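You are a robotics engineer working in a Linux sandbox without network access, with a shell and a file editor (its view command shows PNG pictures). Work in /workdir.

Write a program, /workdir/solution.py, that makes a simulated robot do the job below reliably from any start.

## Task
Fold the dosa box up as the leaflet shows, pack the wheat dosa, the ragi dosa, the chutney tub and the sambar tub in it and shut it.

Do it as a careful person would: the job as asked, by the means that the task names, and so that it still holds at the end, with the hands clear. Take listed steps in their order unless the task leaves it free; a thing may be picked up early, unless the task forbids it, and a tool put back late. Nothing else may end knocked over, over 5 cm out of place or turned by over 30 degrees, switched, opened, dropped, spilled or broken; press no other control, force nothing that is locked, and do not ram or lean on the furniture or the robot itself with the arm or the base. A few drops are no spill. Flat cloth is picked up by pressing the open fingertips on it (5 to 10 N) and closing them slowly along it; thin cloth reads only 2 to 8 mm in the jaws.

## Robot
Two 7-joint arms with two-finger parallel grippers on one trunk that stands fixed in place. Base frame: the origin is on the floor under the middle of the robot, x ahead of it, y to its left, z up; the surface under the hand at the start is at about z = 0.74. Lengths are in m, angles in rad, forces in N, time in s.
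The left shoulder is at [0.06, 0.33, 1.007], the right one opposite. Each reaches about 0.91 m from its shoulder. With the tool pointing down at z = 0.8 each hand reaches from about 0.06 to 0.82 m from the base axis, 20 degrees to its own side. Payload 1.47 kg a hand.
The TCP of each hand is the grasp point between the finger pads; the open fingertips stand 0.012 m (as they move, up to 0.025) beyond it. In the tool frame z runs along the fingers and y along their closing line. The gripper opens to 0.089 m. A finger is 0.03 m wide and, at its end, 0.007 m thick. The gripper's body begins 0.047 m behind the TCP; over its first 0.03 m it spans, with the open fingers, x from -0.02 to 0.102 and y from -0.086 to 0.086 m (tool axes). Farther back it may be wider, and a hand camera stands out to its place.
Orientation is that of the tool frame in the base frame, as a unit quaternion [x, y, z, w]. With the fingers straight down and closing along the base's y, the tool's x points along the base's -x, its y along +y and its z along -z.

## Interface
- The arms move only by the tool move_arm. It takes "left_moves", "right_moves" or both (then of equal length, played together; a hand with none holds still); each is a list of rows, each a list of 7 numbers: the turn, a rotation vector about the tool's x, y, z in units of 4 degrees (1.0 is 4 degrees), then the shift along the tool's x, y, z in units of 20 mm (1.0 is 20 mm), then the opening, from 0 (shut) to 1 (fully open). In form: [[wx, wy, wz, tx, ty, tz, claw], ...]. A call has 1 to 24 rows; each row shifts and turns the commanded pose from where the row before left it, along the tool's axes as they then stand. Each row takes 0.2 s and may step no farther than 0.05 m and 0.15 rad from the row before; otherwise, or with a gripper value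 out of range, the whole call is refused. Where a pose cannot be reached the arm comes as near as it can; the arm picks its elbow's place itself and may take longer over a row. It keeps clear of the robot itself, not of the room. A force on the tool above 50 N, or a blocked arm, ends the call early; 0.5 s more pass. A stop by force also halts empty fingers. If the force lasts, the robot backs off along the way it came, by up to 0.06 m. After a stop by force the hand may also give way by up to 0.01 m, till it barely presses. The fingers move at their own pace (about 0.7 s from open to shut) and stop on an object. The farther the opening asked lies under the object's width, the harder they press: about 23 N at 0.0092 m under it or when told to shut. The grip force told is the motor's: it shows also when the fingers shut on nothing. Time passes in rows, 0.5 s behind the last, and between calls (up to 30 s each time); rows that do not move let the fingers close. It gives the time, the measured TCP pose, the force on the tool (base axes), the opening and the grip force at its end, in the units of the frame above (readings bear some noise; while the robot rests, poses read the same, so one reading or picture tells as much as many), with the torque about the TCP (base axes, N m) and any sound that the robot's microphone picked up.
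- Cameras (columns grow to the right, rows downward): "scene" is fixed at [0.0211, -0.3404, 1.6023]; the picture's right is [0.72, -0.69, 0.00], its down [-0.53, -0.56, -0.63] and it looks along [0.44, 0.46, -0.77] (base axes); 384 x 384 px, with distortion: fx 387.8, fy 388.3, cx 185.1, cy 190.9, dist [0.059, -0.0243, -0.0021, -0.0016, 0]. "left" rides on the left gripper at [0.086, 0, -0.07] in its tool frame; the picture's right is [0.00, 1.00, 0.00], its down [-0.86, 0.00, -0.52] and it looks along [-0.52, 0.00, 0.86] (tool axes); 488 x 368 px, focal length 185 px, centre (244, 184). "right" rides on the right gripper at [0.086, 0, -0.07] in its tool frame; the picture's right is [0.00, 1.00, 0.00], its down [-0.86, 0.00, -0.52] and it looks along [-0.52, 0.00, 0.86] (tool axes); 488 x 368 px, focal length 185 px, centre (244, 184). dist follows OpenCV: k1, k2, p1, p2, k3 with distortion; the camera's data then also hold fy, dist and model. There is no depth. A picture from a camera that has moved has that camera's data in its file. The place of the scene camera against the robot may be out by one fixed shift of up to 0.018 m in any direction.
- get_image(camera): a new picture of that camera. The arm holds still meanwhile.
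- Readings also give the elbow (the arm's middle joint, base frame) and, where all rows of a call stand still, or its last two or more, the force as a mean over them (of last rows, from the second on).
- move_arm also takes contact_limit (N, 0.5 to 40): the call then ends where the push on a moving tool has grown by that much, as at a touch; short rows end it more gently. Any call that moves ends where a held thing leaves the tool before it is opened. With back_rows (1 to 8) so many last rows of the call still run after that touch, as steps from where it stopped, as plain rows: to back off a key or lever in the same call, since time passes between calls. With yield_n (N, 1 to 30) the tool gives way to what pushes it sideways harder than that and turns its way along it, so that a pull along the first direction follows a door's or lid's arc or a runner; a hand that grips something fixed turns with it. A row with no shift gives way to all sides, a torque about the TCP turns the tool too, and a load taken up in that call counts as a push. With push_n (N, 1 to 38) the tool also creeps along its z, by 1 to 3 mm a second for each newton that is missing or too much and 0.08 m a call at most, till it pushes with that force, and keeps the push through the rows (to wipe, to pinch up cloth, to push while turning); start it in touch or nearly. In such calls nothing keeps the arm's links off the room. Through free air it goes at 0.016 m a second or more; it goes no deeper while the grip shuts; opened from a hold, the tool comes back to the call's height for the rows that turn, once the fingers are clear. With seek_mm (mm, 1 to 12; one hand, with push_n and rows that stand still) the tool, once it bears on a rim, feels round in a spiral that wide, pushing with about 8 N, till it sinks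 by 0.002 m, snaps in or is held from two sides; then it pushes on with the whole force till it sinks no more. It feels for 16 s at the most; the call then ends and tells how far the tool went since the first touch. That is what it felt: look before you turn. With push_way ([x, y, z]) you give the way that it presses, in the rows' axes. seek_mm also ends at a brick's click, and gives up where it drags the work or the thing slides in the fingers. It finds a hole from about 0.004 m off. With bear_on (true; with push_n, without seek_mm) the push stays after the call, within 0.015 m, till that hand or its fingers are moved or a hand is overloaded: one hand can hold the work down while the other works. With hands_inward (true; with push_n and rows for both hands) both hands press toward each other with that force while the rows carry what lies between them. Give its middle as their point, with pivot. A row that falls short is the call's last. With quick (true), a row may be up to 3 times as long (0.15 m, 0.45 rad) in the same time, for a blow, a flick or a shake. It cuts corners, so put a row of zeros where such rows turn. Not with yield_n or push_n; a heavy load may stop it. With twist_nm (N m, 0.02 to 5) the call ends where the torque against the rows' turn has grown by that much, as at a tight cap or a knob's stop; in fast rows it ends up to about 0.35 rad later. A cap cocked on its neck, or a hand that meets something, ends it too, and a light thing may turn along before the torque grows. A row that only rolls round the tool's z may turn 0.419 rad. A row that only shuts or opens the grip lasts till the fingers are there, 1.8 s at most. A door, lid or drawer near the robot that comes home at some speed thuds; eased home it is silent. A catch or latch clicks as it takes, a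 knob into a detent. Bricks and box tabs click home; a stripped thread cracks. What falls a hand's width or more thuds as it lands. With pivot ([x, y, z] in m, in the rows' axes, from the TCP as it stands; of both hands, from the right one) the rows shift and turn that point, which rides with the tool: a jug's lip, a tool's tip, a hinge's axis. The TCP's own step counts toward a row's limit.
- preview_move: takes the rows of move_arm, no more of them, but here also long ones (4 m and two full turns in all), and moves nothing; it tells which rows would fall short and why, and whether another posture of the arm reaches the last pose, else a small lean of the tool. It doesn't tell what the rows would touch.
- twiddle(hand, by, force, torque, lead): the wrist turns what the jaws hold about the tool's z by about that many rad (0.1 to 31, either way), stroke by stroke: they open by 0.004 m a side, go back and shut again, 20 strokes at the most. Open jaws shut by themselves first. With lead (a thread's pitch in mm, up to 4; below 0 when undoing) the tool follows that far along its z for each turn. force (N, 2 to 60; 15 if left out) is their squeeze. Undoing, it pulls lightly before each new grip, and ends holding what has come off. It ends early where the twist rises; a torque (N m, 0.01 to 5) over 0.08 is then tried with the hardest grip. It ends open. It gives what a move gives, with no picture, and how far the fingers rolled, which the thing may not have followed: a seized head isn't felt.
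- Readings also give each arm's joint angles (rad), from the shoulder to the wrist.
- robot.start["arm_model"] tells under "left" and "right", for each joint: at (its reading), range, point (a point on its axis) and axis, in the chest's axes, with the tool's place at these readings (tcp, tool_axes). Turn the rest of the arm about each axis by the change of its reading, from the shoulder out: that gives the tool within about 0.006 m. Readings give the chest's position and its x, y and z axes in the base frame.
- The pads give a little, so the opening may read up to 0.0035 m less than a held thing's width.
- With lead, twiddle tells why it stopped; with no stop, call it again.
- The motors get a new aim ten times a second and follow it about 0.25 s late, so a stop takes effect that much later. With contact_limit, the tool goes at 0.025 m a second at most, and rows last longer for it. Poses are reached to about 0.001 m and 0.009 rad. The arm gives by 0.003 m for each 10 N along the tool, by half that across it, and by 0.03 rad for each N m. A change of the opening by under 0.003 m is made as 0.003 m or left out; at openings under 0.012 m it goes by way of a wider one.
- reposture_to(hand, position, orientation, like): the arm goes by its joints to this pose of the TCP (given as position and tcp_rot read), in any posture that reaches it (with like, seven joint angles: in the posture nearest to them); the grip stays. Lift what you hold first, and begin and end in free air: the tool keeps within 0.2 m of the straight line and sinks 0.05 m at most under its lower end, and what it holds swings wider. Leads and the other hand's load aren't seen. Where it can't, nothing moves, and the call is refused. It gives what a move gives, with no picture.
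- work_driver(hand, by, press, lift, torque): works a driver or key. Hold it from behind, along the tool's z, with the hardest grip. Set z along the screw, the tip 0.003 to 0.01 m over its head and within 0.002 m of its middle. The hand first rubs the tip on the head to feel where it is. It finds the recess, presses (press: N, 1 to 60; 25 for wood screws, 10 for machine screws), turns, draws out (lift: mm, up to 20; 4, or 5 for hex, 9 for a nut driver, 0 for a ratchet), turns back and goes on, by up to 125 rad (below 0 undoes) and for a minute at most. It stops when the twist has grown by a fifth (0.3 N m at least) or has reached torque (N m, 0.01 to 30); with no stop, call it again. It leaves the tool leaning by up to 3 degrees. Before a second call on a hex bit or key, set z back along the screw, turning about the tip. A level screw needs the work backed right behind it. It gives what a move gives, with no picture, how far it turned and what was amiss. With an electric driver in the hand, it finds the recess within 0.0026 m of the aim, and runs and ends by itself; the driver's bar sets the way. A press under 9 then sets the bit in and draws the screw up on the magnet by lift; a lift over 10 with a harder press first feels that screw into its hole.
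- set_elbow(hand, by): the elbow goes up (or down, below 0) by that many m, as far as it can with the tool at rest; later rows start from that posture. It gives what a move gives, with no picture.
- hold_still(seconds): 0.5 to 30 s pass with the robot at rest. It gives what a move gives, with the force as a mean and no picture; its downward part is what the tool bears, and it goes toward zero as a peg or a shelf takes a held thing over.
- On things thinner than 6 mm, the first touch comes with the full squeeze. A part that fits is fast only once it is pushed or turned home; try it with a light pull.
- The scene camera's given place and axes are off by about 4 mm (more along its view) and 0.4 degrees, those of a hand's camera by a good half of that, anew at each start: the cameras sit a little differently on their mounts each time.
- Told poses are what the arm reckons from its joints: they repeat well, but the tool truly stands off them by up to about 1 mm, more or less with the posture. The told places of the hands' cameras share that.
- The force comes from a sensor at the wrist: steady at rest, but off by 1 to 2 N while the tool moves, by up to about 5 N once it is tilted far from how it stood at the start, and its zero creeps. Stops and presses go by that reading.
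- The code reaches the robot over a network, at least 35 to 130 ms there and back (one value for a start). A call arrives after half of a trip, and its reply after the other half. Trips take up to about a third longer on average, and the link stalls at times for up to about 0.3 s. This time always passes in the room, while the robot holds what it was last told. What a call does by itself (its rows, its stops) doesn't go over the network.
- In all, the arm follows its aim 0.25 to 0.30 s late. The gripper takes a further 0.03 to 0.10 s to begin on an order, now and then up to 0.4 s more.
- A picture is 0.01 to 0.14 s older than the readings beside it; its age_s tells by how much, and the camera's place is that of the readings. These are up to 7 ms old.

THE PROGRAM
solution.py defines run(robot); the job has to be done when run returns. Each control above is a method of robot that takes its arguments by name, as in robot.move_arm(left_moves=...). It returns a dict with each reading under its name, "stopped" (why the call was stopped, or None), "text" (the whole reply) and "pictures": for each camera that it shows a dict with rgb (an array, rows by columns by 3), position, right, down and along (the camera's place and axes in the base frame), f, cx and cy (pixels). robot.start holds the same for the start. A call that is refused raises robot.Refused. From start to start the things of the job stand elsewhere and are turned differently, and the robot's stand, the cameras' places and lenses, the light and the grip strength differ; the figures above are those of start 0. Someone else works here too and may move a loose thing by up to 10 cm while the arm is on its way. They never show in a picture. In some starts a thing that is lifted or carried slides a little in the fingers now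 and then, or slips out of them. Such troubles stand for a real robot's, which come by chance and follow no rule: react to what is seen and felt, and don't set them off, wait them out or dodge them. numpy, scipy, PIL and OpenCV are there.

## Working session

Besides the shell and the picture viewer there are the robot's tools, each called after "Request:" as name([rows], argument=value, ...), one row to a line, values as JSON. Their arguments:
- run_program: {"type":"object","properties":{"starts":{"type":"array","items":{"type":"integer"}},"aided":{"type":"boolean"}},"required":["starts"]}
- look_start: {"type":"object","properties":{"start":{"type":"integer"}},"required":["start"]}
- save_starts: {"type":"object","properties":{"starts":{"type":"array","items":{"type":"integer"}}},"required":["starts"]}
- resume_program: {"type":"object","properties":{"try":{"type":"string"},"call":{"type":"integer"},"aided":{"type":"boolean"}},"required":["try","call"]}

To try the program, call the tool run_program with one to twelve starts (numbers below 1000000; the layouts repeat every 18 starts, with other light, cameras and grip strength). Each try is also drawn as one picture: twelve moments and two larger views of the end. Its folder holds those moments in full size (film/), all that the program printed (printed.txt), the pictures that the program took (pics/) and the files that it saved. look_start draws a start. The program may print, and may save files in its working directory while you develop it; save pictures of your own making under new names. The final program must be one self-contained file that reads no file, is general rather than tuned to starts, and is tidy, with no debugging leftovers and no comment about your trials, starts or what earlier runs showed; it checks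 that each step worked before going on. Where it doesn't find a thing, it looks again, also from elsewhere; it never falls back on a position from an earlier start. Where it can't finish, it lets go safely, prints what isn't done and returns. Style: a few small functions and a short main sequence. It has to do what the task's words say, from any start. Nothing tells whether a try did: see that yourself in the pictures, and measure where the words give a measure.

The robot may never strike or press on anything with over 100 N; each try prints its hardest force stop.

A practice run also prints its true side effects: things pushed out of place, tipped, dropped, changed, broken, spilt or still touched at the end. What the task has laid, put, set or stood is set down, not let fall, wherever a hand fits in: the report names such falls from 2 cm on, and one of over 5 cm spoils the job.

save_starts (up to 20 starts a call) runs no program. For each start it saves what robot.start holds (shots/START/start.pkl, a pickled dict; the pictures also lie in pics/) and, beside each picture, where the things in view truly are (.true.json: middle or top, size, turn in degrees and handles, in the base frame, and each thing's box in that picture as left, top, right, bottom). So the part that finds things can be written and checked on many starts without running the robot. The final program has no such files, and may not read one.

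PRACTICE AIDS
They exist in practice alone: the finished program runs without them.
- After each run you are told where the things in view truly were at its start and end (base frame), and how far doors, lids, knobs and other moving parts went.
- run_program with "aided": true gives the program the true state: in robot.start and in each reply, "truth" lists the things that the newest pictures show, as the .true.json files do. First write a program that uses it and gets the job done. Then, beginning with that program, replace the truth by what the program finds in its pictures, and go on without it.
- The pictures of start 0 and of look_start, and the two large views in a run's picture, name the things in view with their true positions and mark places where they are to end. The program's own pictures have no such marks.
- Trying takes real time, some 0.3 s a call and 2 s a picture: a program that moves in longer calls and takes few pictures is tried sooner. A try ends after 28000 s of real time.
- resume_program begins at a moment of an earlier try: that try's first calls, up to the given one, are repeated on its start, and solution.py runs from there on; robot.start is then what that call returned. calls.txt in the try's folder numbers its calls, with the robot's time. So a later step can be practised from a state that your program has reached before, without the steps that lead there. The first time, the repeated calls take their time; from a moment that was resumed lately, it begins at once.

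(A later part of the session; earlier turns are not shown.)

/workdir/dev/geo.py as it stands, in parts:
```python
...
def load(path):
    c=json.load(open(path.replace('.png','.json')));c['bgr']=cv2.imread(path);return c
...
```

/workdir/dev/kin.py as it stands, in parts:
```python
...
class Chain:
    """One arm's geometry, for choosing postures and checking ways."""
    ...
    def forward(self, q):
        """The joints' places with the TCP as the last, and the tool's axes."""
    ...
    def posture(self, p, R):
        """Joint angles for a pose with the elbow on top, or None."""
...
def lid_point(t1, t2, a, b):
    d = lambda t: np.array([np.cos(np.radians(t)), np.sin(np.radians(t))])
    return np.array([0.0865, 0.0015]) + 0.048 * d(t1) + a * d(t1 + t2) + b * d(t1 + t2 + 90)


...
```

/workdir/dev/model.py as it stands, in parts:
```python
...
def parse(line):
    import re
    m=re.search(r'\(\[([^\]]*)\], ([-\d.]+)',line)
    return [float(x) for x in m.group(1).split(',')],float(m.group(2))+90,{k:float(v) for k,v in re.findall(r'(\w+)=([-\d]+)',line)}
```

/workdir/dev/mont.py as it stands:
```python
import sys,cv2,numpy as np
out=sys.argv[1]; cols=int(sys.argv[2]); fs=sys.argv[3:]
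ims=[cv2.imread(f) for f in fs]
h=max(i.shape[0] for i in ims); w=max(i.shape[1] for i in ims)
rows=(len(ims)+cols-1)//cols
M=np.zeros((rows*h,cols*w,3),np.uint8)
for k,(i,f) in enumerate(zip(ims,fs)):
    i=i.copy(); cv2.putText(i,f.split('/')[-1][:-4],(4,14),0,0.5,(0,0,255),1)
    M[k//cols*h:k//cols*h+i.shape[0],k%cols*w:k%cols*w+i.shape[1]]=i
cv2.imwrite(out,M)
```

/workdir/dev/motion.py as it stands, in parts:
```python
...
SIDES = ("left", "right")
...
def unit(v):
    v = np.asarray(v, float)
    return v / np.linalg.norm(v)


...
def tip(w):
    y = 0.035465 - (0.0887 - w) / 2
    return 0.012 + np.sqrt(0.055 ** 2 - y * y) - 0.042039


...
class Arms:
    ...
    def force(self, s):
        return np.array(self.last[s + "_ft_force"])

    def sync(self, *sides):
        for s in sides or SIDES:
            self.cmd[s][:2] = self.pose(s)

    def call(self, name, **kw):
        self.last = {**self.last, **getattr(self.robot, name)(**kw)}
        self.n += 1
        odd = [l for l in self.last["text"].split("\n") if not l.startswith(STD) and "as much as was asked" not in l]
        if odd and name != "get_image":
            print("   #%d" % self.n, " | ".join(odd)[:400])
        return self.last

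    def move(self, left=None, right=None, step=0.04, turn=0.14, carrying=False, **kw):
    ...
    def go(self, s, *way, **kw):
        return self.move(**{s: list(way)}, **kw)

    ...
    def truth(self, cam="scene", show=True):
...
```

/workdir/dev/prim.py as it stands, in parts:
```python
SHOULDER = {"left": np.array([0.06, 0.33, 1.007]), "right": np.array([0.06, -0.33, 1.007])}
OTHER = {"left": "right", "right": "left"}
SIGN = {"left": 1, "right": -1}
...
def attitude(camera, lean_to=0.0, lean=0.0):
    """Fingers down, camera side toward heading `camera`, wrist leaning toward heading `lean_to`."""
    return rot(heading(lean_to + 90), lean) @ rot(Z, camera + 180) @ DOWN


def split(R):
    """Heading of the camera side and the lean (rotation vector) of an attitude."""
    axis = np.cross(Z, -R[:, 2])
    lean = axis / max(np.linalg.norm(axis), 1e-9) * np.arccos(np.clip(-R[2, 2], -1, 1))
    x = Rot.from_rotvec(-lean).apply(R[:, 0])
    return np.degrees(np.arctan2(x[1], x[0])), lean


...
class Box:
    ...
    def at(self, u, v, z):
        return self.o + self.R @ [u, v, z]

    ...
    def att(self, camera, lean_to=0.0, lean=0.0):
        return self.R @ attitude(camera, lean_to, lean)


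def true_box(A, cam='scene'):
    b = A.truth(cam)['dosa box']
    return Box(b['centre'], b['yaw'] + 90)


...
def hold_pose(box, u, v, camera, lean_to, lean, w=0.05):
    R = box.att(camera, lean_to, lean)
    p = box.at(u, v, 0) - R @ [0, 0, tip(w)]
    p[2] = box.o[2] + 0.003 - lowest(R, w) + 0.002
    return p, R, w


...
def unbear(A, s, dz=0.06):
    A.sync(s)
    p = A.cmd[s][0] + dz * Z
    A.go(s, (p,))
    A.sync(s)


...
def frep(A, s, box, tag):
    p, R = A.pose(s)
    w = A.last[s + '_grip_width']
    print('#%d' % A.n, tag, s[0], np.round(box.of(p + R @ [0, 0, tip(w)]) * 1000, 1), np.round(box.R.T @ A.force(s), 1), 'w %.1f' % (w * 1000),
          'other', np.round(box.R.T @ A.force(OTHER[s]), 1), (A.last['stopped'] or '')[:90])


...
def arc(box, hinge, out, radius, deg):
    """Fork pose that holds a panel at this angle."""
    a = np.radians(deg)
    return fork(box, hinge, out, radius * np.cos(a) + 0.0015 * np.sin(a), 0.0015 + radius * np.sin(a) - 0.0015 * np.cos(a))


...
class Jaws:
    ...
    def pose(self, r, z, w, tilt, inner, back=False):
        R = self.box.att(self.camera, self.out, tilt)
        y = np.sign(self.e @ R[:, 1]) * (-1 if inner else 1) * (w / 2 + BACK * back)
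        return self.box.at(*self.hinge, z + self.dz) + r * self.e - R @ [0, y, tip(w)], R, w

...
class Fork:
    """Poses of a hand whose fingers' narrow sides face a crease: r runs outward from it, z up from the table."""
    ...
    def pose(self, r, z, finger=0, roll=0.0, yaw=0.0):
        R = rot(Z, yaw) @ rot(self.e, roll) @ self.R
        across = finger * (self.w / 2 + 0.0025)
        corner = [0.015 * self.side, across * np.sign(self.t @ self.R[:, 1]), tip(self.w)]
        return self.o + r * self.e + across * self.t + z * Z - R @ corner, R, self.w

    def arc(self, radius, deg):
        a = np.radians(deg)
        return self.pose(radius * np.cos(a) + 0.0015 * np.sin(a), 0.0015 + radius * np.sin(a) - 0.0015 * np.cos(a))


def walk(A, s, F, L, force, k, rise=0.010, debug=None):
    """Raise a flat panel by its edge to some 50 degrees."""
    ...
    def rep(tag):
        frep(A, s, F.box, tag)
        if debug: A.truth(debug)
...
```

Request:
resume_program(try="runs/031_start0", call=261, aided=true)

```text
start 0: the program ran to its end; ended at 444 s after 39 calls; force stops 0; side effects: dosa box lid is still touched; picture: runs/032_start0/film.png
truly, at the start (base frame, m): dosa box middle [0.447, 0.21, 0.741], turned -105.0 degrees; wheat dosa middle [0.412, -0.051, 0.765], turned -161.0 degrees; dosa box inside top [0.448, 0.209, 0.743], turned -105.0 degrees; ragi dosa middle [0.431, -0.118, 0.765], turned -166.0 degrees; chutney tub middle [0.501, -0.195, 0.767], turned -164.0 degrees; sambar tub middle [0.414, -0.221, 0.767], turned -164.0 degrees; dosa box left back ear middle [0.586, 0.302, 0.741], turned to 0.0 degrees (shut 90.0, open 0.0); dosa box back wall middle [0.554, 0.181, 0.741], turned to -0.0 degrees (shut 90.0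, open 0.0); dosa box left lid wing middle [0.688, 0.264, 0.741], turned to 0.0 degrees (shut 90.0, open 0.0); dosa box lid middle [0.656, 0.154, 0.741], turned to 0.0 degrees (shut 90.0, open 0.0); dosa box left side middle [0.479, 0.331, 0.741], turned to 0.0 degrees (shut 90.0, open 0.0); parts board middle [0.438, -0.141, 0.745], turned -164.0 degrees; dosa box right back ear middle [0.521, 0.06, 0.741], turned to 0.0 degrees (shut 90.0, open 0.0); dosa box lid flap middle [0.753, 0.127, 0.741], turned to 0.0 degrees (shut 90.0, open 0.0); dosa box right lid wing middle [0.629, 0.041, 0.741], turned to 0.0 degrees (shut 90.0, open 0.0); dosa box right side middle [0.414, 0.088, 0.741], turned to 0.0 degrees (shut 90.0, open 0.0)
truly, at the end (base frame, m): dosa box middle [0.343, 0.172, 0.741], turned -98.0 degrees; wheat dosa middle [0.412, -0.051, 0.765], turned -161.0 degrees; dosa box inside top [0.344, 0.172, 0.743], turned -98.0 degrees; ragi dosa middle [0.431, -0.118, 0.765], turned -166.0 degrees; chutney tub middle [0.501, -0.195, 0.767], turned -164.0 degrees; sambar tub middle [0.414, -0.221, 0.767], turned -164.0 degrees; dosa box lid flap middle [0.277, 0.182, 0.823], turned to 101.3 degrees (shut 90.0, open 0.0); dosa box lid middle [0.356, 0.171, 0.816], turned to 75.7 degrees (shut 90.0, open 0.0); dosa box right lid wing middle [0.333, 0.076, 0.799], turned to 90.2 degrees (shut 90.0, open 0.0); dosa box wall top middle [0.26, 0.185, 0.789], turned to 91.3 degrees (shut 90.0, open 0.0); dosa box right side middle [0.328, 0.072, 0.766], turned to 89.5 degrees (shut 90.0, open 0.0); dosa box left lid wing middle [0.361, 0.269, 0.799], turned to 87.5 degrees (shut 90.0, open 0.0); dosa box front wall middle [0.257, 0.185, 0.766], turned to 89.4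 degrees (shut 90.0, open 0.0); dosa box left side middle [0.358, 0.273, 0.766], turned to 89.5 degrees (shut 90.0, open 0.0); dosa box back wall middle [0.43, 0.16, 0.766], turned to 85.4 degrees (shut 90.0, open 0.0); dosa box left back ear middle [0.436, 0.234, 0.766], turned to 89.3 degrees (shut 90.0, open 0.0)
truly, parts that move: dosa box left back ear turns from 90 (shut) to 0 (open) degrees: 0 at the start, 0 to 90 on the way, 89.3 at the end; dosa box back wall turns from 90 (shut) to 0 (open) degrees: -0 at the start, -0 to 90.5 on the way, 85.4 at the end; dosa box left lid wing turns from 90 (shut) to 0 (open) degrees: 0 at the start, 0 to 87.8 on the way, 87.5 at the end; dosa box lid turns from 90 (shut) to 0 (open) degrees: 0 at the start, -8.4 to 92.7 on the way, 75.7 at the end; dosa box left side turns from 90 (shut) to 0 (open) degrees: 0 at the start, 0 to 90.2 on the way, 89.5 at the end; dosa box right back ear turns from 90 (shut) to 0 (open) degrees: 0 at the start, 0 to 90 on the way, 90 at the end; dosa box lid flap turns from 90 (shut) to 0 (open) degrees: 0 at the start, 0 to 101.5 on the way, 101.3 at the end; dosa box right lid wing turns from 90 (shut) to 0 (open) degrees: 0 at the start, 0 to 90.4 on the way, 90.2 at the end
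l=6 lf=102 rbe=88 rlw=90 rs=90 wt=91
#12 lid 90 l [119.8  19.9 186.2] [ 0.1  0.  -0.2] w 0.0 other [-0.9 -0.2 11.7] 
   truth ([0.349, 0.168, 0.742], -101.0, 0) bw=79 fw=89 iw=88 llw=86 l=8 lf=102 rbe=89 rlw=90 rs=90 wt=91
#14 lid 110 l [ 62.2  19.4 180.2] [ 0.7  0.2 -0.1] w 0.0 other [-0.9 -0.3 11.5] 
   truth ([0.348, 0.169, 0.742], -100.0, 0) bw=90 fw=89 iw=88 llw=86 l=16 lf=102 rbe=90 rlw=90 rs=90 wt=91
#16 lid 125 l [ 22.1  19.9 164.3] [0.8 0.6 0.2] w 0.0 other [-0.8 -0.3 11.3] 
   truth ([0.346, 0.171, 0.743], -99.0, 1) bw=90 fw=89 iw=88 llw=86 l=34 lf=102 rbe=90 rlw=90 rs=90 wt=91
#18 lid 140 l [ -4.9  19.6 140.4] [ 0.7 -0.1  0.1] w 0.0 other [-0.8  0.8 11.2] 
   truth ([0.346, 0.172, 0.742], -99.0, 0) fw=89 iw=88 llw=86 ls=89 l=48 lf=102 rbe=90 rlw=90 rs=90 wt=91
#20 lid 152 l [-21.7  19.7 115.8] [0.6 0.3 0.8] w 0.0 other [-0.8  0.9 10.9] 
   truth ([0.346, 0.172, 0.742], -99.0, 0) fw=89 iw=88 llw=87 ls=89 l=61 lf=102 rbe=90 rlw=90 rs=89 wt=91
   truth ([0.345, 0.171, 0.741], -99.0, 0) bw=90 fw=89 lbe=90 llw=87 ls=89 l=61 lf=102 rlw=90 rs=89 wt=91
#24 lid 160 l [-29.3  20.3  97.8] [ 0.4 -0.1  0.5] w 0.0 other [-0.  -0.4  0.6] 
   truth ([0.344, 0.172, 0.741], -99.0, 0) bw=90 fw=89 lbe=90 llw=87 ls=89 l=69 lf=102 rlw=90 rs=89 wt=91
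#26 lid 166 l [-34.   20.1  84.3] [-0.2 -0.1  0.5] w 0.0 other [ 0.1 -0.4  0.5] 
   truth ([0.344, 0.172, 0.741], -99.0, 0) bw=90 fw=89 lbe=90 llw=87 ls=89 l=75 lf=101 rlw=90 rs=89 wt=91
#28 lid 170 l [-36.6  20.   74.2] [-0.2 -0.5  0.6] w 0.0 other [-0.2 -0.4  0.6] 
   truth ([0.343, 0.173, 0.741], -98.0, 0) bw=90 fw=89 iw=88 llw=88 ls=89 l=79 lf=101 rlw=90 rs=89 wt=91
#30 lid 175 l [-38.   19.8  61.9] [0.  0.3 0.6] w 0.0 other [-0.2 -0.1  0.5] 
   truth ([0.342, 0.173, 0.741], -98.0, 0) bw=90 fw=89 iw=88 llw=88 ls=89 l=85 lf=101 rlw=90 rs=89 wt=91
#32 lid 179 l [-38.5  19.8  52.1] [ 0.1 -0.3  0.4] w 0.0 other [-0.1 -0.3  0.5] 
   truth ([0.342, 0.173, 0.741], -98.0, 0) bw=90 fw=89 lbe=90 llw=88 ls=89 l=89 lf=101 rlw=90 rs=89 wt=91
#34 press l [-36.3  19.4  45.5] [-6.5  1.5 19.8] w 0.0 other [-0.2 -0.2  0.5] 
   truth ([0.343, 0.172, 0.741], -98.0, 0) bw=90 fw=89 lbe=90 llw=88 ls=90 l=93 lf=101 rlw=90 rs=90 wt=91
   truth ([0.343, 0.172, 0.742], -98.0, 0) bw=85 fw=89 lbe=89 llw=88 ls=90 l=76 lf=101 rlw=90 rs=90 wt=91
   truth ([0.343, 0.172, 0.741], -98.0, 0) bw=85 fw=89 lbe=89 llw=88 ls=90 l=76 lf=101 rlw=90 rs=90 wt=91
[0.386, -0.475, 0.108, 2.813, 0.066, 0.801, 0.246] [0.984, -0.082, 0.101, 2.702, 0.548, 0.211, 2.33]
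```

```bash
cd /workdir; head -22 runs/032_start0/printed.txt | cut -c1-260; tail -12 runs/032_start0/calls.txt; ls runs/032_start0/pics/*.png | tail -8; python dev/mont.py /tmp/m.png 2 $(ls runs/032_start0/pics/*.png | tail -7 | sed -n '1p;3p;5p;7p')
```

```text
True
   truth ([0.349, 0.168, 0.741], -101.0, 0) bw=40 fw=89 lbe=85 ls=89 l=4 lf=102 rbe=86 rlw=90 rs=90 wt=91
jump right [ 0.3  -0.29  0.    2.39 -0.    1.04  2.04] [0.307, -0.295, -0.01, 2.393, -0.002, 1.042, 2.046] dt 4.6 [-0.2  0.   0.1]
jump left [ 0.33  0.44 -0.    1.46 -0.    1.24  0.14] [0.319, 0.445, 0.016, 1.452, -0.003, 1.248, 0.143] dt 2.3 [ 0.5  0.4 -0.5]
jump right [ 1.07 -0.11 -0.    2.56  0.29  0.38  2.57] [1.0, -0.11, 0.065, 2.555, 0.295, 0.384, 2.571] dt 1.6 [-0.3  0.4 -0.6]
[0.319, 0.501, 0.017, 1.6, -0.012, 1.037, 0.148] [1.021, 0.082, 0.093, 2.578, 0.553, 0.164, 2.342]
   bear right [ 0.  -0.3  4.2]
   truth ([0.349, 0.168, 0.741], -101.0, 0) bw=40 fw=89 iw=88 llw=86 l=4 lf=102 rbe=86 rlw=90 rs=90 wt=91
#10 lid 70 l [184.8  19.7 171.9] [-0.1 -0.1 -0.1] w 0.0 other [-0.9 -0.2 11.6] 
   truth ([0.349, 0.168, 0.742], -101.0, 0) bw=63 fw=89 iw=88 llw=86 l=6 lf=102 rbe=88 rlw=90 rs=90 wt=91
#12 lid 90 l [119.8  19.9 186.2] [ 0.1  0.  -0.2] w 0.0 other [-0.9 -0.2 11.7] 
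   truth ([0.349, 0.168, 0.742], -101.0, 0) bw=79 fw=89 iw=88 llw=86 l=8 lf=102 rbe=89 rlw=90 rs=90 wt=91
#14 lid 110 l [ 62.2  19.4 180.2] [ 0.7  0.2 -0.1] w 0.0 other [-0.9 -0.3 11.5] 
   truth ([0.348, 0.169, 0.742], -100.0, 0) bw=90 fw=89 iw=88 llw=86 l=16 lf=102 rbe=90 rlw=90 rs=90 wt=91
#16 lid 125 l [ 22.1  19.9 164.3] [0.8 0.6 0.2] w 0.0 other [-0.8 -0.3 11.3] 
   truth ([0.346, 0.171, 0.743], -99.0, 1) bw=90 fw=89 iw=88 llw=86 l=34 lf=102 rbe=90 rlw=90 rs=90 wt=91
#18 lid 140 l [ -4.9  19.6 140.4] [ 0.7 -0.1  0.1] w 0.0 other [-0.8  0.8 11.2] 
   truth ([0.346, 0.172, 0.742], -99.0, 0) fw=89 iw=88 llw=86 ls=89 l=48 lf=102 rbe=90 rlw=90 rs=90 wt=91
#20 lid 152 l [-21.7  19.7 115.8] [0.6 0.3 0.8] w 0.0 other [-0.8  0.9 10.9] 
   truth ([0.346, 0.172, 0.742], -99.0, 0) fw=89 iw=88 llw=87 ls=89 l=61 lf=102 rbe=90 rlw=90 rs=89 wt=91
   truth ([0.345, 0.171, 0.741], -99.0, 0) bw=90 fw=89 lbe=90 llw=87 ls=89 l=61 lf=102 rlw=90 rs=89 wt=91
#24 lid 160 l [-29.3  20.3  97.8] [ 0.4 -0.1  0.5] w 0.0 other [-0.  -0.4  0.6] 
289 432.5 s move_arm
290 432.6 s get_image
291 434.0 s move_arm
292 434.0 s get_image
293 435.3 s move_arm
294 435.3 s get_image
295 436.8 s move_arm
296 436.8 s get_image
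297 437.8 s move_arm
298 437.9 s get_image
299 443.5 s hold_still
300 443.6 s get_image
runs/032_start0/pics/338_right.png
runs/032_start0/pics/340_right.png
runs/032_start0/pics/342_right.png
runs/032_start0/pics/344_right.png
runs/032_start0/pics/346_right.png
runs/032_start0/pics/348_right.png
runs/032_start0/pics/350_right.png
runs/032_start0/pics/352_right.png
```

View /tmp/m.png

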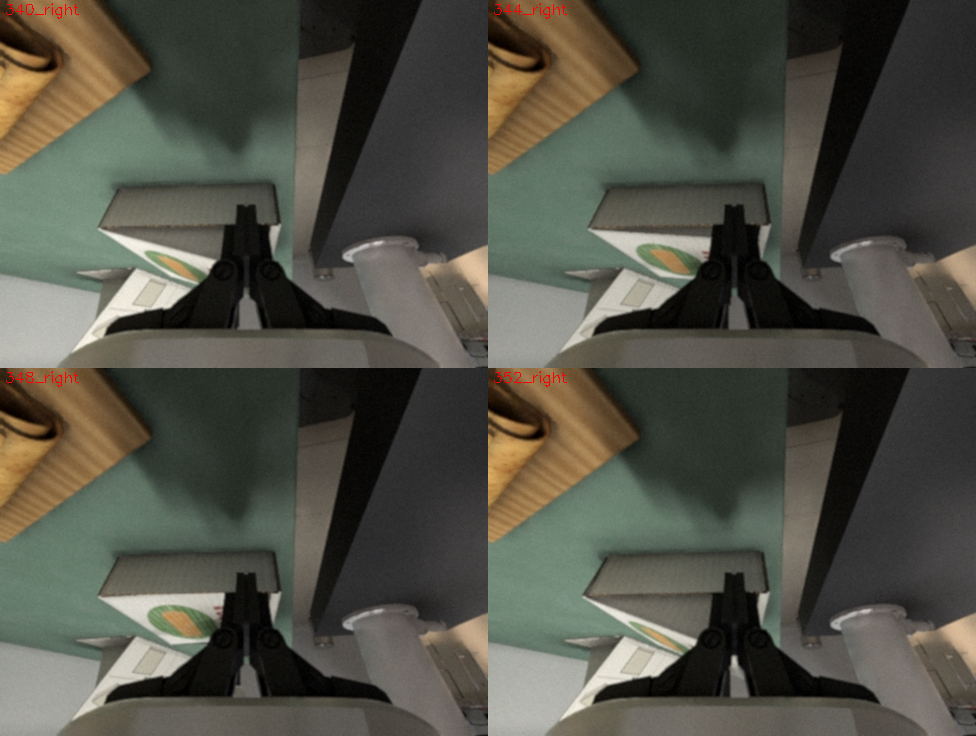

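```bash
cd /workdir
cat dev/model.py; cat dev/geo.py; python - <<'E'
import json,glob
for k in range(18):
    T={}
    for f in glob.glob(f'/workdir/shots/{k}/pics/*.true.json')+glob.glob(f'/workdir/shots/{k}/*.true.json'):
        t=json.load(open(f)); t=t['things'] if isinstance(t,dict) else t
        for x in t: T[x['name']]=x
    print(k,' | '.join('%s %s %s'%(n.split()[0],T[n]['centre'][:2],T[n].get('yaw')) for n in ('dosa box','parts board','wheat dosa','ragi dosa','chutney tub','sambar tub') if n in T))
print(T['wheat dosa'],T['ragi dosa'],T['chutney tub'])
E
```

```text
import numpy as np, cv2, sys
from scipy.spatial.transform import Rotation as Rot
sys.path.insert(0,'/workdir/dev')
from geo import *
# name: parent, hinge point (u,v), outward (u,v), polygon in flat coordinates
def rect(u0,u1,v0,v1): return [(u0,v0),(u1,v0),(u1,v1),(u0,v1)]
P={}
P['base']=(None,(0,0),(1,0),rect(-.0865,.0865,-.1015,.1015))
for g,n in ((1,'l'),(-1,'r')):
    P[n+'s']=('base',(0,g*.1015),(0,g),rect(-.0835,.083,g*.1015,g*.150))
    P[n+'fe']=(n+'s',(-.0835,0),(-1,0),[(-.0835,g*.105),(-.1425,g*.105),(-.1425,g*.138),(-.1225,g*.148),(-.0835,g*.148)])
    P[n+'be']=(n+'s',(.083,0),(1,0),[(.083,g*.105),(.138,g*.105),(.138,g*.138),(.118,g*.148),(.083,g*.148)])
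    P[n+'lw']=('l',(0,g*.0965),(0,g),[(.14,g*.0965),(.18,g*.136),(.275,g*.136),(.295,g*.0965)])
P['fw']=('base',(-.0865,0),(-1,0),rect(-.0865,-.1345,-.1015,.1015))
P['wt']=('fw',(-.1345,0),(-1,0),rect(-.1345,-.1415,-.0985,.0985))
P['iw']=('wt',(-.1415,0),(-1,0),[(-.1415,-.0985),(-.188,-.0985),(-.188,-.073),(-.191,-.073),(-.191,-.04),(-.188,-.04),(-.188,.04),(-.191,.04),(-.191,.073),(-.188,.073),(-.188,.0985),(-.1415,.0985)])
P['bw']=('base',(.0865,0),(1,0),rect(.0865,.1345,-.1015,.1015))
P['l']=('bw',(.1345,0),(1,0),rect(.1345,.297,-.0965,.0965))
P['lf']=('l',(.297,0),(1,0),[(.297,-.09),(.337,-.08),(.337,.08),(.297,.09)])
def tf(name,ang):
    if name is None: return np.eye(4)
    par,h,o,_=P[name]
    a=np.radians(ang.get(name,0)); ax=np.cross([*o,0],[0,0,1.])
    R=Rot.from_rotvec(ax*a).as_matrix(); h=np.array([*h,.0015]); T=np.eye(4); T[:3,:3]=R; T[:3,3]=h-R@h
    return tf(par,ang)@T
def polys(centre,yaw,ang,z0=.7403,face=.0015):
    R=Rot.from_euler('z',yaw,degrees=True).as_matrix(); o=np.array([centre[0],centre[1],z0])
    out={}
    for n in P:
        T=tf(n,ang); q=np.array([[*p,face,1] for p in P[n][3]])@T.T
        out[n]=q[:,:3]@R.T+o
    return out
def overlay(f,centre,yaw,ang,k=2):
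    c=load(f); im=cv2.resize(c['bgr'],None,fx=k,fy=k,interpolation=cv2.INTER_CUBIC)
    for n,q in polys(centre,yaw,ang).items():
        for a,b in zip(q,np.roll(q,-1,0)):
            s=a+np.linspace(0,1,12)[:,None]*(b-a)
            s=s[(s-c['position'])@np.array(c['along'])>.02]
            if len(s)>1: cv2.polylines(im,[((project(c,s)+.5)*k-.5).round().astype(np.int32)],False,(0,0,255),1)
    return im
def parse(line):
    import re
    m=re.search(r'\(\[([^\]]*)\], ([-\d.]+)',line)
    return [float(x) for x in m.group(1).split(',')],float(m.group(2))+90,{k:float(v) for k,v in re.findall(r'(\w+)=([-\d]+)',line)}
import numpy as np, cv2, json, pickle
def project(cam,P):
    P=np.atleast_2d(P)-np.array(cam['position'])
    x=P@np.array(cam['right']);y=P@np.array(cam['down']);z=P@np.array(cam['along'])
    x=x/z;y=y/z
    if 'dist' in cam:
        k1,k2,p1,p2,k3=cam['dist'];r=x*x+y*y;g=1+k1*r+k2*r*r+k3*r**3
        x,y=x*g+2*p1*x*y+p2*(r+2*x*x),y*g+p1*(r+2*y*y)+2*p2*x*y
    return np.c_[cam['f']*x+cam['cx'],cam.get('fy',cam['f'])*y+cam['cy']]
def ray(cam,uv):
    uv=np.atleast_2d(np.array(uv,float))
    K=np.array([[cam['f'],0,cam['cx']],[0,cam.get('fy',cam['f']),cam['cy']],[0,0,1]])
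    n=cv2.undistortPoints(uv[:,None],K,np.array(cam.get('dist',np.zeros(5)),float))[:,0]
    return n[:,:1]*np.array(cam['right'])+n[:,1:]*np.array(cam['down'])+np.array(cam['along'])
def back(cam,uv,z):
    d=ray(cam,uv);p=np.array(cam['position'])
    return p+d*((z-p[2])/d[:,2:])
def load(path):
    c=json.load(open(path.replace('.png','.json')));c['bgr']=cv2.imread(path);return c
def ortho(cam,org,yaw,xr,yr,res,z):
    xs=np.arange(xr[0],xr[1],res);ys=np.arange(yr[1],yr[0],-res)
    X,Y=np.meshgrid(xs,ys);c,s=np.cos(yaw),np.sin(yaw)
    P=np.c_[org[0]+c*X.ravel()-s*Y.ravel(),org[1]+s*X.ravel()+c*Y.ravel(),np.full(X.size,z)]
    uv=project(cam,P).astype(np.float32)
    bad=((P-np.array(cam['position']))@np.array(cam['along']))<0.01
    uv[bad]=-10
    return cv2.remap(cam['bgr'],uv[:,0].reshape(X.shape),uv[:,1].reshape(X.shape),cv2.INTER_CUBIC)
0 dosa [0.447, 0.21] -105.0 | parts [0.438, -0.141] -164.0 | wheat [0.412, -0.051] -161.0 | ragi [0.431, -0.118] -166.0 | chutney [0.501, -0.195] -164.0 | sambar [0.414, -0.221] -164.0
1 dosa [0.571, 0.182] 8.0 | wheat [0.756, -0.179] 103.0 | ragi [0.688, -0.191] 98.0 | chutney [0.603, -0.252] 100.0 | sambar [0.587, -0.164] 100.0
2 dosa [0.449, 0.196] -123.0 | parts [0.495, -0.164] 67.0 | wheat [0.581, -0.2] 70.0 | ragi [0.517, -0.173] 65.0 | chutney [0.413, -0.179] 67.0 | sambar [0.447, -0.096] 67.0
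3 dosa [0.475, 0.211] -91.0 | parts [0.381, -0.12] -18.0 | wheat [0.352, -0.209] -15.0 | ragi [0.374, -0.143] -20.0 | chutney [0.359, -0.039] -18.0 | sambar [0.445, -0.067] -18.0
4 dosa [0.547, 0.225] -103.0 | parts [0.53, -0.165] 154.0 | wheat [0.571, -0.08] 157.0 | ragi [0.54, -0.143] 152.0 | chutney [0.54, -0.247] 154.0 | sambar [0.459, -0.208] 154.0
5 dosa [0.544, 0.163] -84.0 | parts [0.438, -0.147] -174.0 | wheat [0.429, -0.054] -171.0 | ragi [0.436, -0.124] -176.0 | chutney [0.489, -0.213] -174.0 | sambar [0.4, -0.221] -174.0
6 dosa [0.507, 0.193] -118.0 | wheat [0.641, -0.094] 145.0 | ragi [0.599, -0.15] 140.0 | chutney [0.577, -0.252] 142.0 | sambar [0.506, -0.197] 142.0
7 dosa [0.484, 0.212] -122.0 | wheat [0.472, -0.066] -165.0 | ragi [0.486, -0.134] -170.0 | chutney [0.55, -0.217] -168.0 | sambar [0.461, -0.235] -168.0
8 dosa [0.388, 0.205] -97.0 | wheat [0.36, -0.097] -105.0 | ragi [0.427, -0.118] -110.0 | chutney [0.53, -0.104] -108.0 | sambar [0.502, -0.19] -108.0
9 dosa [0.432, 0.204] -92.0 | parts [0.466, -0.137] 14.0 | wheat [0.488, -0.228] 17.0 | ragi [0.472, -0.16] 12.0 | chutney [0.406, -0.08] 14.0 | sambar [0.493, -0.058] 14.0
10 dosa [0.432, 0.107] -102.0 | parts [0.493, -0.289] 9.0 | wheat [0.508, -0.382] 12.0 | ragi [0.497, -0.312] 7.0 | chutney [0.438, -0.227] 9.0 | sambar [0.527, -0.213] 9.0
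11 dosa [0.494, 0.176] -88.0 | parts [0.455, -0.13] -16.0 | wheat [0.429, -0.22] -13.0 | ragi [0.448, -0.153] -18.0 | chutney [0.431, -0.05] -16.0 | sambar [0.518, -0.075] -16.0
12 dosa [0.474, 0.199] -93.0 | parts [0.461, -0.143] -158.0 | wheat [0.427, -0.056] -155.0 | ragi [0.452, -0.121] -160.0 | chutney [0.529, -0.191] -158.0 | sambar [0.445, -0.225] -158.0
13 dosa [0.459, 0.157] -102.0 | parts [0.513, -0.159] -9.0 | wheat [0.498, -0.252] -6.0 | ragi [0.509, -0.183] -11.0 | chutney [0.48, -0.083] -9.0 | sambar [0.569, -0.098] -9.0
14 dosa [0.436, 0.01] -85.0 | parts [0.443, -0.303] 48.0 | wheat [0.512, -0.367] 51.0 | ragi [0.46, -0.319] 46.0 | chutney [0.361, -0.289] 48.0 | sambar [0.421, -0.223] 48.0
15 dosa [0.492, 0.16] -100.0 | parts [0.441, -0.178] 90.0 | wheat [0.535, -0.178] 93.0 | ragi [0.465, -0.178] 88.0 | chutney [0.371, -0.223] 90.0 | sambar [0.371, -0.133] 90.0
16 dosa [0.444, 0.145] -106.0 | parts [0.438, -0.239] -117.0 | wheat [0.355, -0.196] -114.0 | ragi [0.417, -0.228] -119.0 | chutney [0.521, -0.231] -117.0 | sambar [0.479, -0.311] -117.0
17 dosa [0.52, 0.2] -118.0 | parts [0.452, -0.146] -37.0 | wheat [0.395, -0.221] -34.0 | ragi [0.437, -0.165] -39.0 | chutney [0.458, -0.063] -37.0 | sambar [0.53, -0.118] -37.0
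{'name': 'wheat dosa', 'centre': [0.395, -0.221, 0.765], 'size': [0.128, 0.033, 0.031], 'yaw': -34.0, 'tilt': 0, 'foot_top_z': [0.75, 0.781], 'box': [0, 65, 26, 145]} {'name': 'ragi dosa', 'centre': [0.437, -0.165, 0.765], 'size': [0.128, 0.033, 0.031], 'yaw': -39.0, 'tilt': 0, 'foot_top_z': [0.75, 0.781], 'box': [37, 97, 78, 166]} {'name': 'chutney tub', 'centre': [0.458, -0.063, 0.767], 'size': [0.051, 0.051, 0.034], 'yaw': -37.0, 'tilt': 0, 'foot_top_z': [0.75, 0.784], 'box': [95, 132, 133, 163]}
```

```bash
cd /workdir; sed -n '140,175p' runs/028_start0/calls.txt | tr '\n' ';'; echo; head -30 runs/028_start0/printed.txt | cut -c1-170
```

```text
140 221.3 s get_image;141 222.5 s move_arm;142 222.6 s get_image;143 223.8 s move_arm;144 223.8 s get_image;145 225.1 s move_arm;146 225.1 s get_image;147 226.3 s move_arm;148 226.4 s get_image;149 229.5 s move_arm;150 230.7 s move_arm;151 230.8 s get_image;152 230.8 s get_image;153 232.0 s move_arm;154 233.4 s move_arm;155 233.5 s get_image;156 234.5 s move_arm;157 235.6 s move_arm;158 235.6 s get_image;159 238.4 s move_arm;160 238.5 s get_image;161 240.1 s move_arm;162 243.7 s move_arm;163 244.9 s move_arm;164 247.3 s move_arm;165 248.3 s move_arm;166 249.3 s move_arm;167 249.4 s get_image;168 250.2 s move_arm;169 251.2 s move_arm;170 253.0 s move_arm;171 256.0 s move_arm;172 257.0 s move_arm;173 259.5 s move_arm;174 261.3 s move_arm;175 262.5 s move_arm;
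   truth ([0.498, 0.187, 0.741], -105.0, 0) fw=90 iw=101 lbe=82 ls=90 rbe=85 rs=90 wt=78
   #3 heard: click, click
time: 233.4
left_position: [0.4189, 0.2082, 0.8148]
left_tcp_rot: [0.793, 0.609, -0.002, 0.0]
left_ft_force: [-9.9, 3.3, 24.5]
left_mean force: [-7.48, 2.48, 19.3]
left_ft_torque: [0.06, 0.18, 0.02]
left_grip_width: 0.0
left_gripper_force: 16.7
left_joint angles: [-0.712, -0.031, 1.042, 2.559, 0.054, 0.604, 1.595]
left_elbow: [0.103, 0.3068, 1.3011]
right_position: [0.5239, 0.1304, 0.7694]
right_tcp_rot: [-0.606, 0.789, 0.054, 0.082]
right_ft_force: [-2.4, -0.6, 27.9]
right_mean force: [-2.78, -0.9, 28.67]
right_still pressing with: 30
right_ft_torque: [-0.2, 0.18, 0.01]
right_grip_width: 0.0
right_gripper_force: 16.8
right_joint angles: [0.969, 0.777, -0.253, 1.581, 0.428, 0.665, 2.313]
right_elbow: [0.208, -0.1379, 1.1799]
left joints allow a turn about the tool's z of: [4.538, -1.396]
chest position: [-0.0011, -0.0002, 1.0068]
chest axes: [[1.0, 0.0, 0.0011], [0.0, 1.0, 0.0002], [-0.0011, -0.0002, 1.0]]
heard: click, click
   truth ([0.498, 0.187, 0.741], -105.0, 0) fw=91 iw=88 lbe=82 lfe=91 ls=90 rbe=85 rs=90 wt=91
   truth ([0.497, 0.186, 0.741], -104.0, 0) fw=89 iw=88 lbe=82 ls=90 rbe=85 rs=90 wt=91
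   truth ([0.497, 0.184, 0.741], -104.0, 0) fw=89 iw=88 lbe=82 ls=90 rbe=85 rs=90 wt=91
#12 pinch l p [0.5207 0.2825 0.7831] err [ 0.4  0.7 -0.6] [-0.3  0.5  0. ] F [-0.4 -0.2  0.4] w 0.0028 19.5
```

```bash
cd /workdir; cat > dev/trav.py <<'E'


HAND = np.array([(0, 0, 0, 0.035), (0, 0.035, -0.06, 0.04), (0, -0.035, -0.06, 0.04), (0, 0, -0.115, 0.06),
                 (0.08, 0, -0.08, 0.04), (0.045, 0, -0.13, 0.035)])
PARK = {"left": np.array([0.36, 0.40, 0.95]), "right": np.array([0.42, -0.25, 0.95])}


def balls(chain, q):
    """Spheres (x, y, z, radius) that cover an arm and its hand."""
    points, R = chain.forward(q)
    links = [np.linspace(np.r_[points[a], r], np.r_[points[b], r], n) for a, b, r, n in
             ((0, 3, 0.065, 4), (3, 4, 0.055, 6), (4, 6, 0.055, 3))]
    wrist = np.r_[points[6] - 0.07 * R[:, 2], 0.05]
    return np.vstack([np.c_[HAND[:, :3] @ R.T + points[-1], HAND[:, 3]], wrist, *links])


def gap(a, b):
    return (np.linalg.norm(a[:, None, :3] - b[:, :3], axis=2) - a[:, 3:] - b[:, 3]).min()


def way_gap(chain, qs, things):
    """The least room along joint-linear moves; the ends themselves count as free."""
    ends = min(gap(balls(chain, qs[0]), things), gap(balls(chain, qs[-1]), things), 0.03)
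    return min(gap(balls(chain, q), things) for a, b in zip(qs, qs[1:])
               for q in np.linspace(a, b, 3 + int(np.abs(b - a).max() / 0.12))) - ends


def route(A, s, q0, q1, things):
    """Postures that lead from q0 to q1 past these spheres, or None."""
    C = A.chain[s]
    ways = [[q1]]
    for up in (0, 0.1):
        park = C.posture(PARK[s] + up * Z, attitude(0))
        a, b = np.r_[park[:6], q0[6]], np.r_[park[:6], q1[6]]
        ways += [[a, q1], [b, q1], [a, b, q1]]
    return next((w for w in ways if way_gap(C, [q0] + w, things) > -0.008), None)


def reach(A, z=0.86, **goals):
    """Bring hands to their poses over the top."""
    A.move(**{s: [(np.r_[A.cmd[s][0][:2], max(A.cmd[s][0][2], z)], None, g[2])] for s, g in goals.items()}, step=0.045)
    over = {s: (np.r_[p[:2], max(p[2], z)], R) for s, (p, R, _) in goals.items()}
    goal = {s: A.chain[s].posture(*over[s]) for s in goals}
    orders = [list(goal.items()), list(goal.items())[::-1]]
    for s in goals:
        park = A.chain[s].posture(PARK[s], attitude(0))
        park[6] = A.last[s + "_joint angles"][6]
        orders.append([(s, park)] + sorted(goal.items(), key=lambda x: x[0] == s))
    for order in orders:
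        now, steps = {s: np.array(A.last[s + "_joint angles"]) for s in SIDES}, []
        for s, q in order:
            things = np.vstack([balls(A.chain[OTHER[s]], now[OTHER[s]]), A.things])
            way = route(A, s, now[s], q, things)
            if way is None or (q is not order[-1][1] and gap(balls(A.chain[s], q), things) < 0):
                break
            steps += [(s, x) for x in way]
            now[s] = q
        else:
            break
    else:
        raise RuntimeError("no free way")
    for s, q in steps:
        points, R = A.chain[s].forward(q)
        A.call("reposture_to", hand=s, position=points[-1].tolist(), orientation=Rot.from_matrix(R).as_quat().tolist(), like=q.tolist())
    print('   reach', ''.join(s[0] for s, _ in steps), 't=%.0f' % A.last['time'])
    A.sync(*goals)
    why = A.move(**{s: [g] for s, g in goals.items()}, step=0.03)
    assert not why, why


def setup(robot):
    A = Arms(robot)
    A.chain = {s: Chain(robot.start, s) for s in SIDES}
    A.things = np.array([(x, y, z, 0.05) for x, y in ((0.62, 0.52), (0.66, 0.45), (0.70, 0.38)) for z in (0.8, 0.88, 0.96)])
    return A


def parked(s, w=0.0):
    return PARK[s], attitude(0), w


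def bear(A, s, force=33, against=np.zeros(3)):
    """Press the card onto the table and keep pressing, with this sideways force on it."""
    p, R, _ = A.cmd[s]
    flat = np.array([1, 1, 0])
    way = unit(-Z + 0.6 * unit((SHOULDER[s] - p) * flat) - 0.3 * R[:, 2] * flat)
    A.go(s, *[()] * 6, push_n=-force * way[2], bear_on=True, push_way=list(R.T @ way))
    print('   bear', s, A.force(s))
    for _ in range(3):
        miss = (A.force(s) + against) * flat
        if np.linalg.norm(miss) < 2.5:
            break
        A.go(s, (A.cmd[s][0] + miss * 0.0005,), (), (), push_n=force, bear_on=True, push_way=list(R.T @ -Z))
        print('   bear', s, A.force(s))


def crease(A, s, h, box, hold, hinge, out, L, inward, force, peak, wait, k=1):
    F = Fork(box, hinge, out, inward, 0.05)
    if hold:
        reach(A, **{h: hold, s: F.pose(L + 0.009, 0.005, k, 0, 3.6 * k)})
        bear(A, h, 33, 4 * F.e)
    else:
        reach(A, **{s: F.pose(L + 0.009, 0.005, k, 0, 3.6 * k)})
    walk(A, s, F, L, force, k, rise=0.005)
    way = [F.arc(L - 0.009, a) for a in np.linspace(65, peak, 2 + int((peak - 65) / 22))]
    A.go(s, *way, step=0.008)
    if wait:
        A.call('hold_still', seconds=wait)
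    A.go(s, *way[::-1], F.pose(0.04, 0.05), F.pose(0.04, 0.08), step=0.02)
    A.sync(s)
    A.truth(s)


def slide(A, s, box, goal, g, u=0.0):
    """Pinch the side wall g and slide the box to the goal."""
    P = lambda b, z, w: (b.at(u, g * 0.1015, z) + tip(0) * Z, b.att(g * 90 - 90), w)
    reach(A, **{s: P(box, 0.02, 0.035), OTHER[s]: parked(OTHER[s])})
    A.go(s, (None, None, 0.0015))
    A.go(s, P(goal, 0.02, 0.0015), (), step=0.015)
    A.go(s, (None, None, 0.03))
    A.go(s, P(goal, 0.09, 0.03))


def raise_lid(A, box, s='right'):
    h, g = OTHER[s], SIGN[s]
    def P(t1, w, dv=0.0):
        u, z = lid_point(t1, 0, 0.055, 0.025)
        R = box.att(180, 180, 40 * t1 / 90)
        return box.at(u, g * (0.0965 + dv), z) - R[:, 2] * (tip(0) - 0.012), R, w
    reach(A, **{s: P(0, 0.06, 0.012), h: hold_pose(box, 0, -g * 0.025, -g * 90, -g * 90, 15, 0)})
    bear(A, h, 25)
    A.go(s, P(0, 0.03, 0.004), P(0, 0.0015), step=0.004); A.rep(s, 'pinch')
    A.go(s, *[P(t, 0.0015) for t in (15, 30, 45, 60, 75, 90)], step=0.008); frep(A, s, box, 'up'); A.truth(h)
    A.call('hold_still', seconds=5)
    A.go(s, *[P(t, 0.0015) for t in (75, 62, 55)], (), step=0.008); frep(A, s, box, 'back'); A.truth(h)
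    A.go(s, P(55, 0.06, 0.015))
    A.go(s, (A.cmd[s][0] - A.cmd[s][1][:, 2] * 0.07,))
    unbear(A, h)
    A.truth(s)
E
cat > dev/t21.py <<'E'

def run(robot):
    A = setup(robot)
    s, h = 'left', 'right'
    box = true_box(A, 'left')
    slide(A, s, box, Box((0.35, 0.17), -11), 1)
    box = true_box(A, 'left')
    crease(A, 'left', 'right', box, hold_pose(box, 0.19, -0.05, -90, -110, 20, 0), (0.297, 0.02), 0, 0.04, False, 9, 167, 5)
    crease(A, 'left', 'right', box, None, (0.2275, 0.0965), 90, 0.0395, True, 8, 90, 0)
    unbear(A, 'right')
    box = true_box(A, 'left')
    crease(A, 'right', 'left', box, hold_pose(box, 0.2275, 0.05, 90, 90, 10, 0), (0.2275, -0.0965), -90, 0.0395, True, 8, 90, 0)
    unbear(A, 'left')
    box = true_box(A, 'right')
    raise_lid(A, box)
E
cat dev/motion.py dev/prim.py dev/kin.py dev/trav.py dev/t21.py > solution.py; python -c "
import ast;ast.parse(open('solution.py').read())"; ls runs/001*/pics | head -20
```

```text
ls: cannot access 'runs/001*/pics': No such file or directory
```

Request:
resume_program(try="runs/028_start0", call=158, aided=true)

```text
start 0: the program ran to its end; ended at 366 s after 75 calls; force stops 0; side effects: none; picture: runs/033_start0/film.png
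truly, at the start (base frame, m): dosa box middle [0.447, 0.21, 0.741], turned -105.0 degrees; wheat dosa middle [0.412, -0.051, 0.765], turned -161.0 degrees; dosa box inside top [0.448, 0.209, 0.743], turned -105.0 degrees; ragi dosa middle [0.431, -0.118, 0.765], turned -166.0 degrees; chutney tub middle [0.501, -0.195, 0.767], turned -164.0 degrees; sambar tub middle [0.414, -0.221, 0.767], turned -164.0 degrees; dosa box left back ear middle [0.586, 0.302, 0.741], turned to 0.0 degrees (shut 90.0, open 0.0); dosa box back wall middle [0.554, 0.181, 0.741], turned to -0.0 degrees (shut 90.0, open 0.0); dosa box left lid wing middle [0.688, 0.264, 0.741], turned to 0.0 degrees (shut 90.0, open 0.0); dosa box lid middle [0.656, 0.154, 0.741], turned to 0.0 degrees (shut 90.0, open 0.0); dosa box left side middle [0.479, 0.331, 0.741], turned to 0.0 degrees (shut 90.0, open 0.0); parts board middle [0.438, -0.141, 0.745], turned -164.0 degrees; dosa box right back ear middle [0.521, 0.06, 0.741], turned to 0.0 degrees (shut 90.0, open 0.0); dosa box lid flap middle [0.753, 0.127, 0.741], turned to 0.0 degrees (shut 90.0, open 0.0); dosa box right lid wing middle [0.629, 0.041, 0.741], turned to 0.0 degrees (shut 90.0, open 0.0); dosa box right side middle [0.414, 0.088, 0.741], turned to 0.0 degrees (shut 90.0, open 0.0)
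truly, at the end (base frame, m): dosa box middle [0.342, 0.167, 0.741], turned -100.0 degrees; wheat dosa middle [0.409, -0.054, 0.765], turned -160.0 degrees; ragi dosa middle [0.429, -0.121, 0.765], turned -165.0 degrees; chutney tub middle [0.499, -0.198, 0.767], turned -163.0 degrees; sambar tub middle [0.413, -0.224, 0.767], turned -163.0 degrees; dosa box wall top middle [0.26, 0.182, 0.789], turned to 91.3 degrees (shut 90.0, open 0.0); dosa box left side middle [0.359, 0.268, 0.766], turned to 89.3 degrees (shut 90.0, open 0.0); dosa box inner wall middle [0.263, 0.181, 0.766], turned to 87.8 degrees (shut 90.0, open 0.0); dosa box front wall middle [0.256, 0.182, 0.766], turned to 89.4 degrees (shut 90.0, open 0.0); dosa box left back ear middle [0.439, 0.226, 0.766], turned to 84.8 degrees (shut 90.0, open 0.0); dosa box right lid wing middle [0.499, 0.029, 0.837], turned to 50.8 degrees (shut 90.0, open 0.0); dosa box back wall middle [0.446, 0.149, 0.756], turned to 36.9 degrees (shut 90.0, open 0.0); dosa box right side middle [0.324, 0.067, 0.766], turned to 89.6 degrees (shut 90.0, open 0.0); dosa box right back ear middle [0.413, 0.079, 0.766], turned to 85.3 degrees (shut 90.0, open 0.0); dosa box lid middle [0.525, 0.135, 0.824], turned to 4.4 degrees (shut 90.0, open 0.0); dosa box lid flap middle [0.571, 0.127, 0.891], turned to 97.2 degrees (shut 90.0, open 0.0)
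truly, parts that move: dosa box left back ear turns from 90 (shut) to 0 (open) degrees: 0 at the start, 0 to 89.2 on the way, 84.8 at the end; dosa box back wall turns from 90 (shut) to 0 (open) degrees: -0 at the start, -0.1 to 85.5 on the way, 36.9 at the end; dosa box left lid wing turns from 90 (shut) to 0 (open) degrees: 0 at the start, 0 to 94.7 on the way, 46.4 at the end; dosa box lid turns from 90 (shut) to 0 (open) degrees: 0 at the start, -2 to 18.9 on the way, 4.4 at the end; dosa box left side turns from 90 (shut) to 0 (open) degrees: 0 at the start, 0 to 90.1 on the way, 89.3 at the end; dosa box right back ear turns from 90 (shut) to 0 (open) degrees: 0 at the start, 0 to 89.3 on the way, 85.3 at the end; dosa box lid flap turns from 90 (shut) to 0 (open) degrees: 0 at the start, 0 to 166.2 on the way, 97.2 at the end; dosa box right lid wing turns from 90 (shut) to 0 (open) degrees: 0 at the start, 0 to 93.4 on the way, 50.8 at the end
 -104.0, 0) fw=89 iw=88 lbe=82 ls=90 rbe=85 rs=90 wt=91
   reach lr t=243
   truth ([0.352, 0.17, 0.742], -101.0, 0) fw=89 iw=88 lbe=82 lfe=90 ls=90 rbe=85 rs=90 wt=91
   reach rl t=258
   bear right [ 6.4  5.7 21.3]
   bear right [-6.4 -3.6 36. ]
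   bear right [-3.4  0.6 32.2]
#20 edge l [351.7  22.6   2.6] [ 8.9  1.1 -0.8] w 49.9 other [-4.4 -0.1 32.7] 
#21 rolled l [350.8  23.2   4.4] [ 8.4  2.3 -1.8] w 49.9 other [-4.7 -0.1 32.6] 
#22 passed l [351.5  20.9   5.2] [10.2  1.  -1.4] w 49.6 other [-4.5 -0.2 32.8] 
#23 ridden l [338.2  21.4  25.2] [ 4.5  1.4 -0.6] w 49.6 other [-4.4  0.1 32.6] 
   truth ([0.35, 0.168, 0.742], -100.0, 0) lbe=82 ls=90 lf=97 rbe=85 rs=90
   reach l t=290
#33 edge l [227.1 155.    0.8] [-0.8  6.5  1. ] w 49.9 other [-4.1  0.  32.6] 
#34 rolled l [226.9 154.2   2.7] [ 0.5  7.3 -0.4] w 49.6 other [-4.2  0.  32.1] 
#35 passed l [229.3 155.2   3.1] [-0.9  8.3  0.1] w 49.6 other [-3.5 -0.2 32.6] 
#36 ridden l [228.3 142.4  24.6] [ 0.7  5.8 -1. ] w 49.9 other [-2.9  0.4 31.7] 
   truth ([0.35, 0.168, 0.742], -100.0, 0) iw=88 lbe=82 llw=46 ls=90 lf=97 rbe=85 rs=90
   truth ([0.349, 0.167, 0.742], -100.0, 0) iw=88 lbe=82 llw=46 ls=90 lf=97 rbe=85 rs=90
   reach lr t=317
   bear left [ 3.7 -4.1 27.6]
   bear left [-1.4  0.9 33.3]
   bear left [-0.5  3.  33.1]
#51 edge r [ 229.8 -154.3    1.2] [-0.8 -7.5  1.7] w 49.9 other [-0.8  3.2 32.8] 
#52 rolled r [ 229.3 -153.9    3. ] [-0.  -6.9 -0.6] w 49.6 other [-0.9  3.1 32.7] 
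#53 passed r [ 227.6 -154.     3. ] [ 0.1 -8.5  0.4] w 49.9 other [-0.8  2.9 32.9] 
#54 ridden r [ 228.  -143.6   23.9] [-0.2 -7.4 -0.9] w 49.6 other [-1.2  3.1 32.9] 
   truth ([0.349, 0.167, 0.742], -100.0, 0) lbe=82 llw=46 ls=90 lf=97 rbe=85 rlw=46 rs=90 wt=91
   truth ([0.342, 0.166, 0.742], -100.0, 0) lbe=82 llw=46 ls=90 lf=97 rbe=85 rlw=46 rs=90 wt=91
   reach rl t=342
   bear left [-0.3 -4.8 23.1]
   bear left [-2.1  0.2 25.5]
#66 pinch r p [0.5138 0.038  0.7826] err [ 1.9 -0.1  3.6] [-0.1 -0.2  0.1] F [ 1.8 -0.9  3.9] w 0.0031 19.8
#67 up r [ 74.  -98.  100.5] [ 3.8 -6.5  9.5] w 2.8 other [-3.1 -1.  23.9] 
   truth ([0.34, 0.167, 0.741], -101.0, 0) bw=85 fw=89 iw=88 lbe=89 ls=89 l=-2 lf=97 rbe=89 rlw=90 rs=90 wt=91
#70 back r [125.8 -95.8  88.1] [-4.4 -1.3  0.1] w 3.1 other [-1.4  2.8 24.7] 
   truth ([0.342, 0.167, 0.741], -100.0, 0) bw=45 fw=89 iw=88 lbe=86 ls=89 l=19 lf=97 rbe=86 rlw=89 rs=90 wt=91
   truth ([0.342, 0.167, 0.741], -100.0, 0) bw=37 fw=89 iw=88 lbe=85 ls=89 l=4 lf=97 rbe=85 rlw=51 rs=90 wt=91
```

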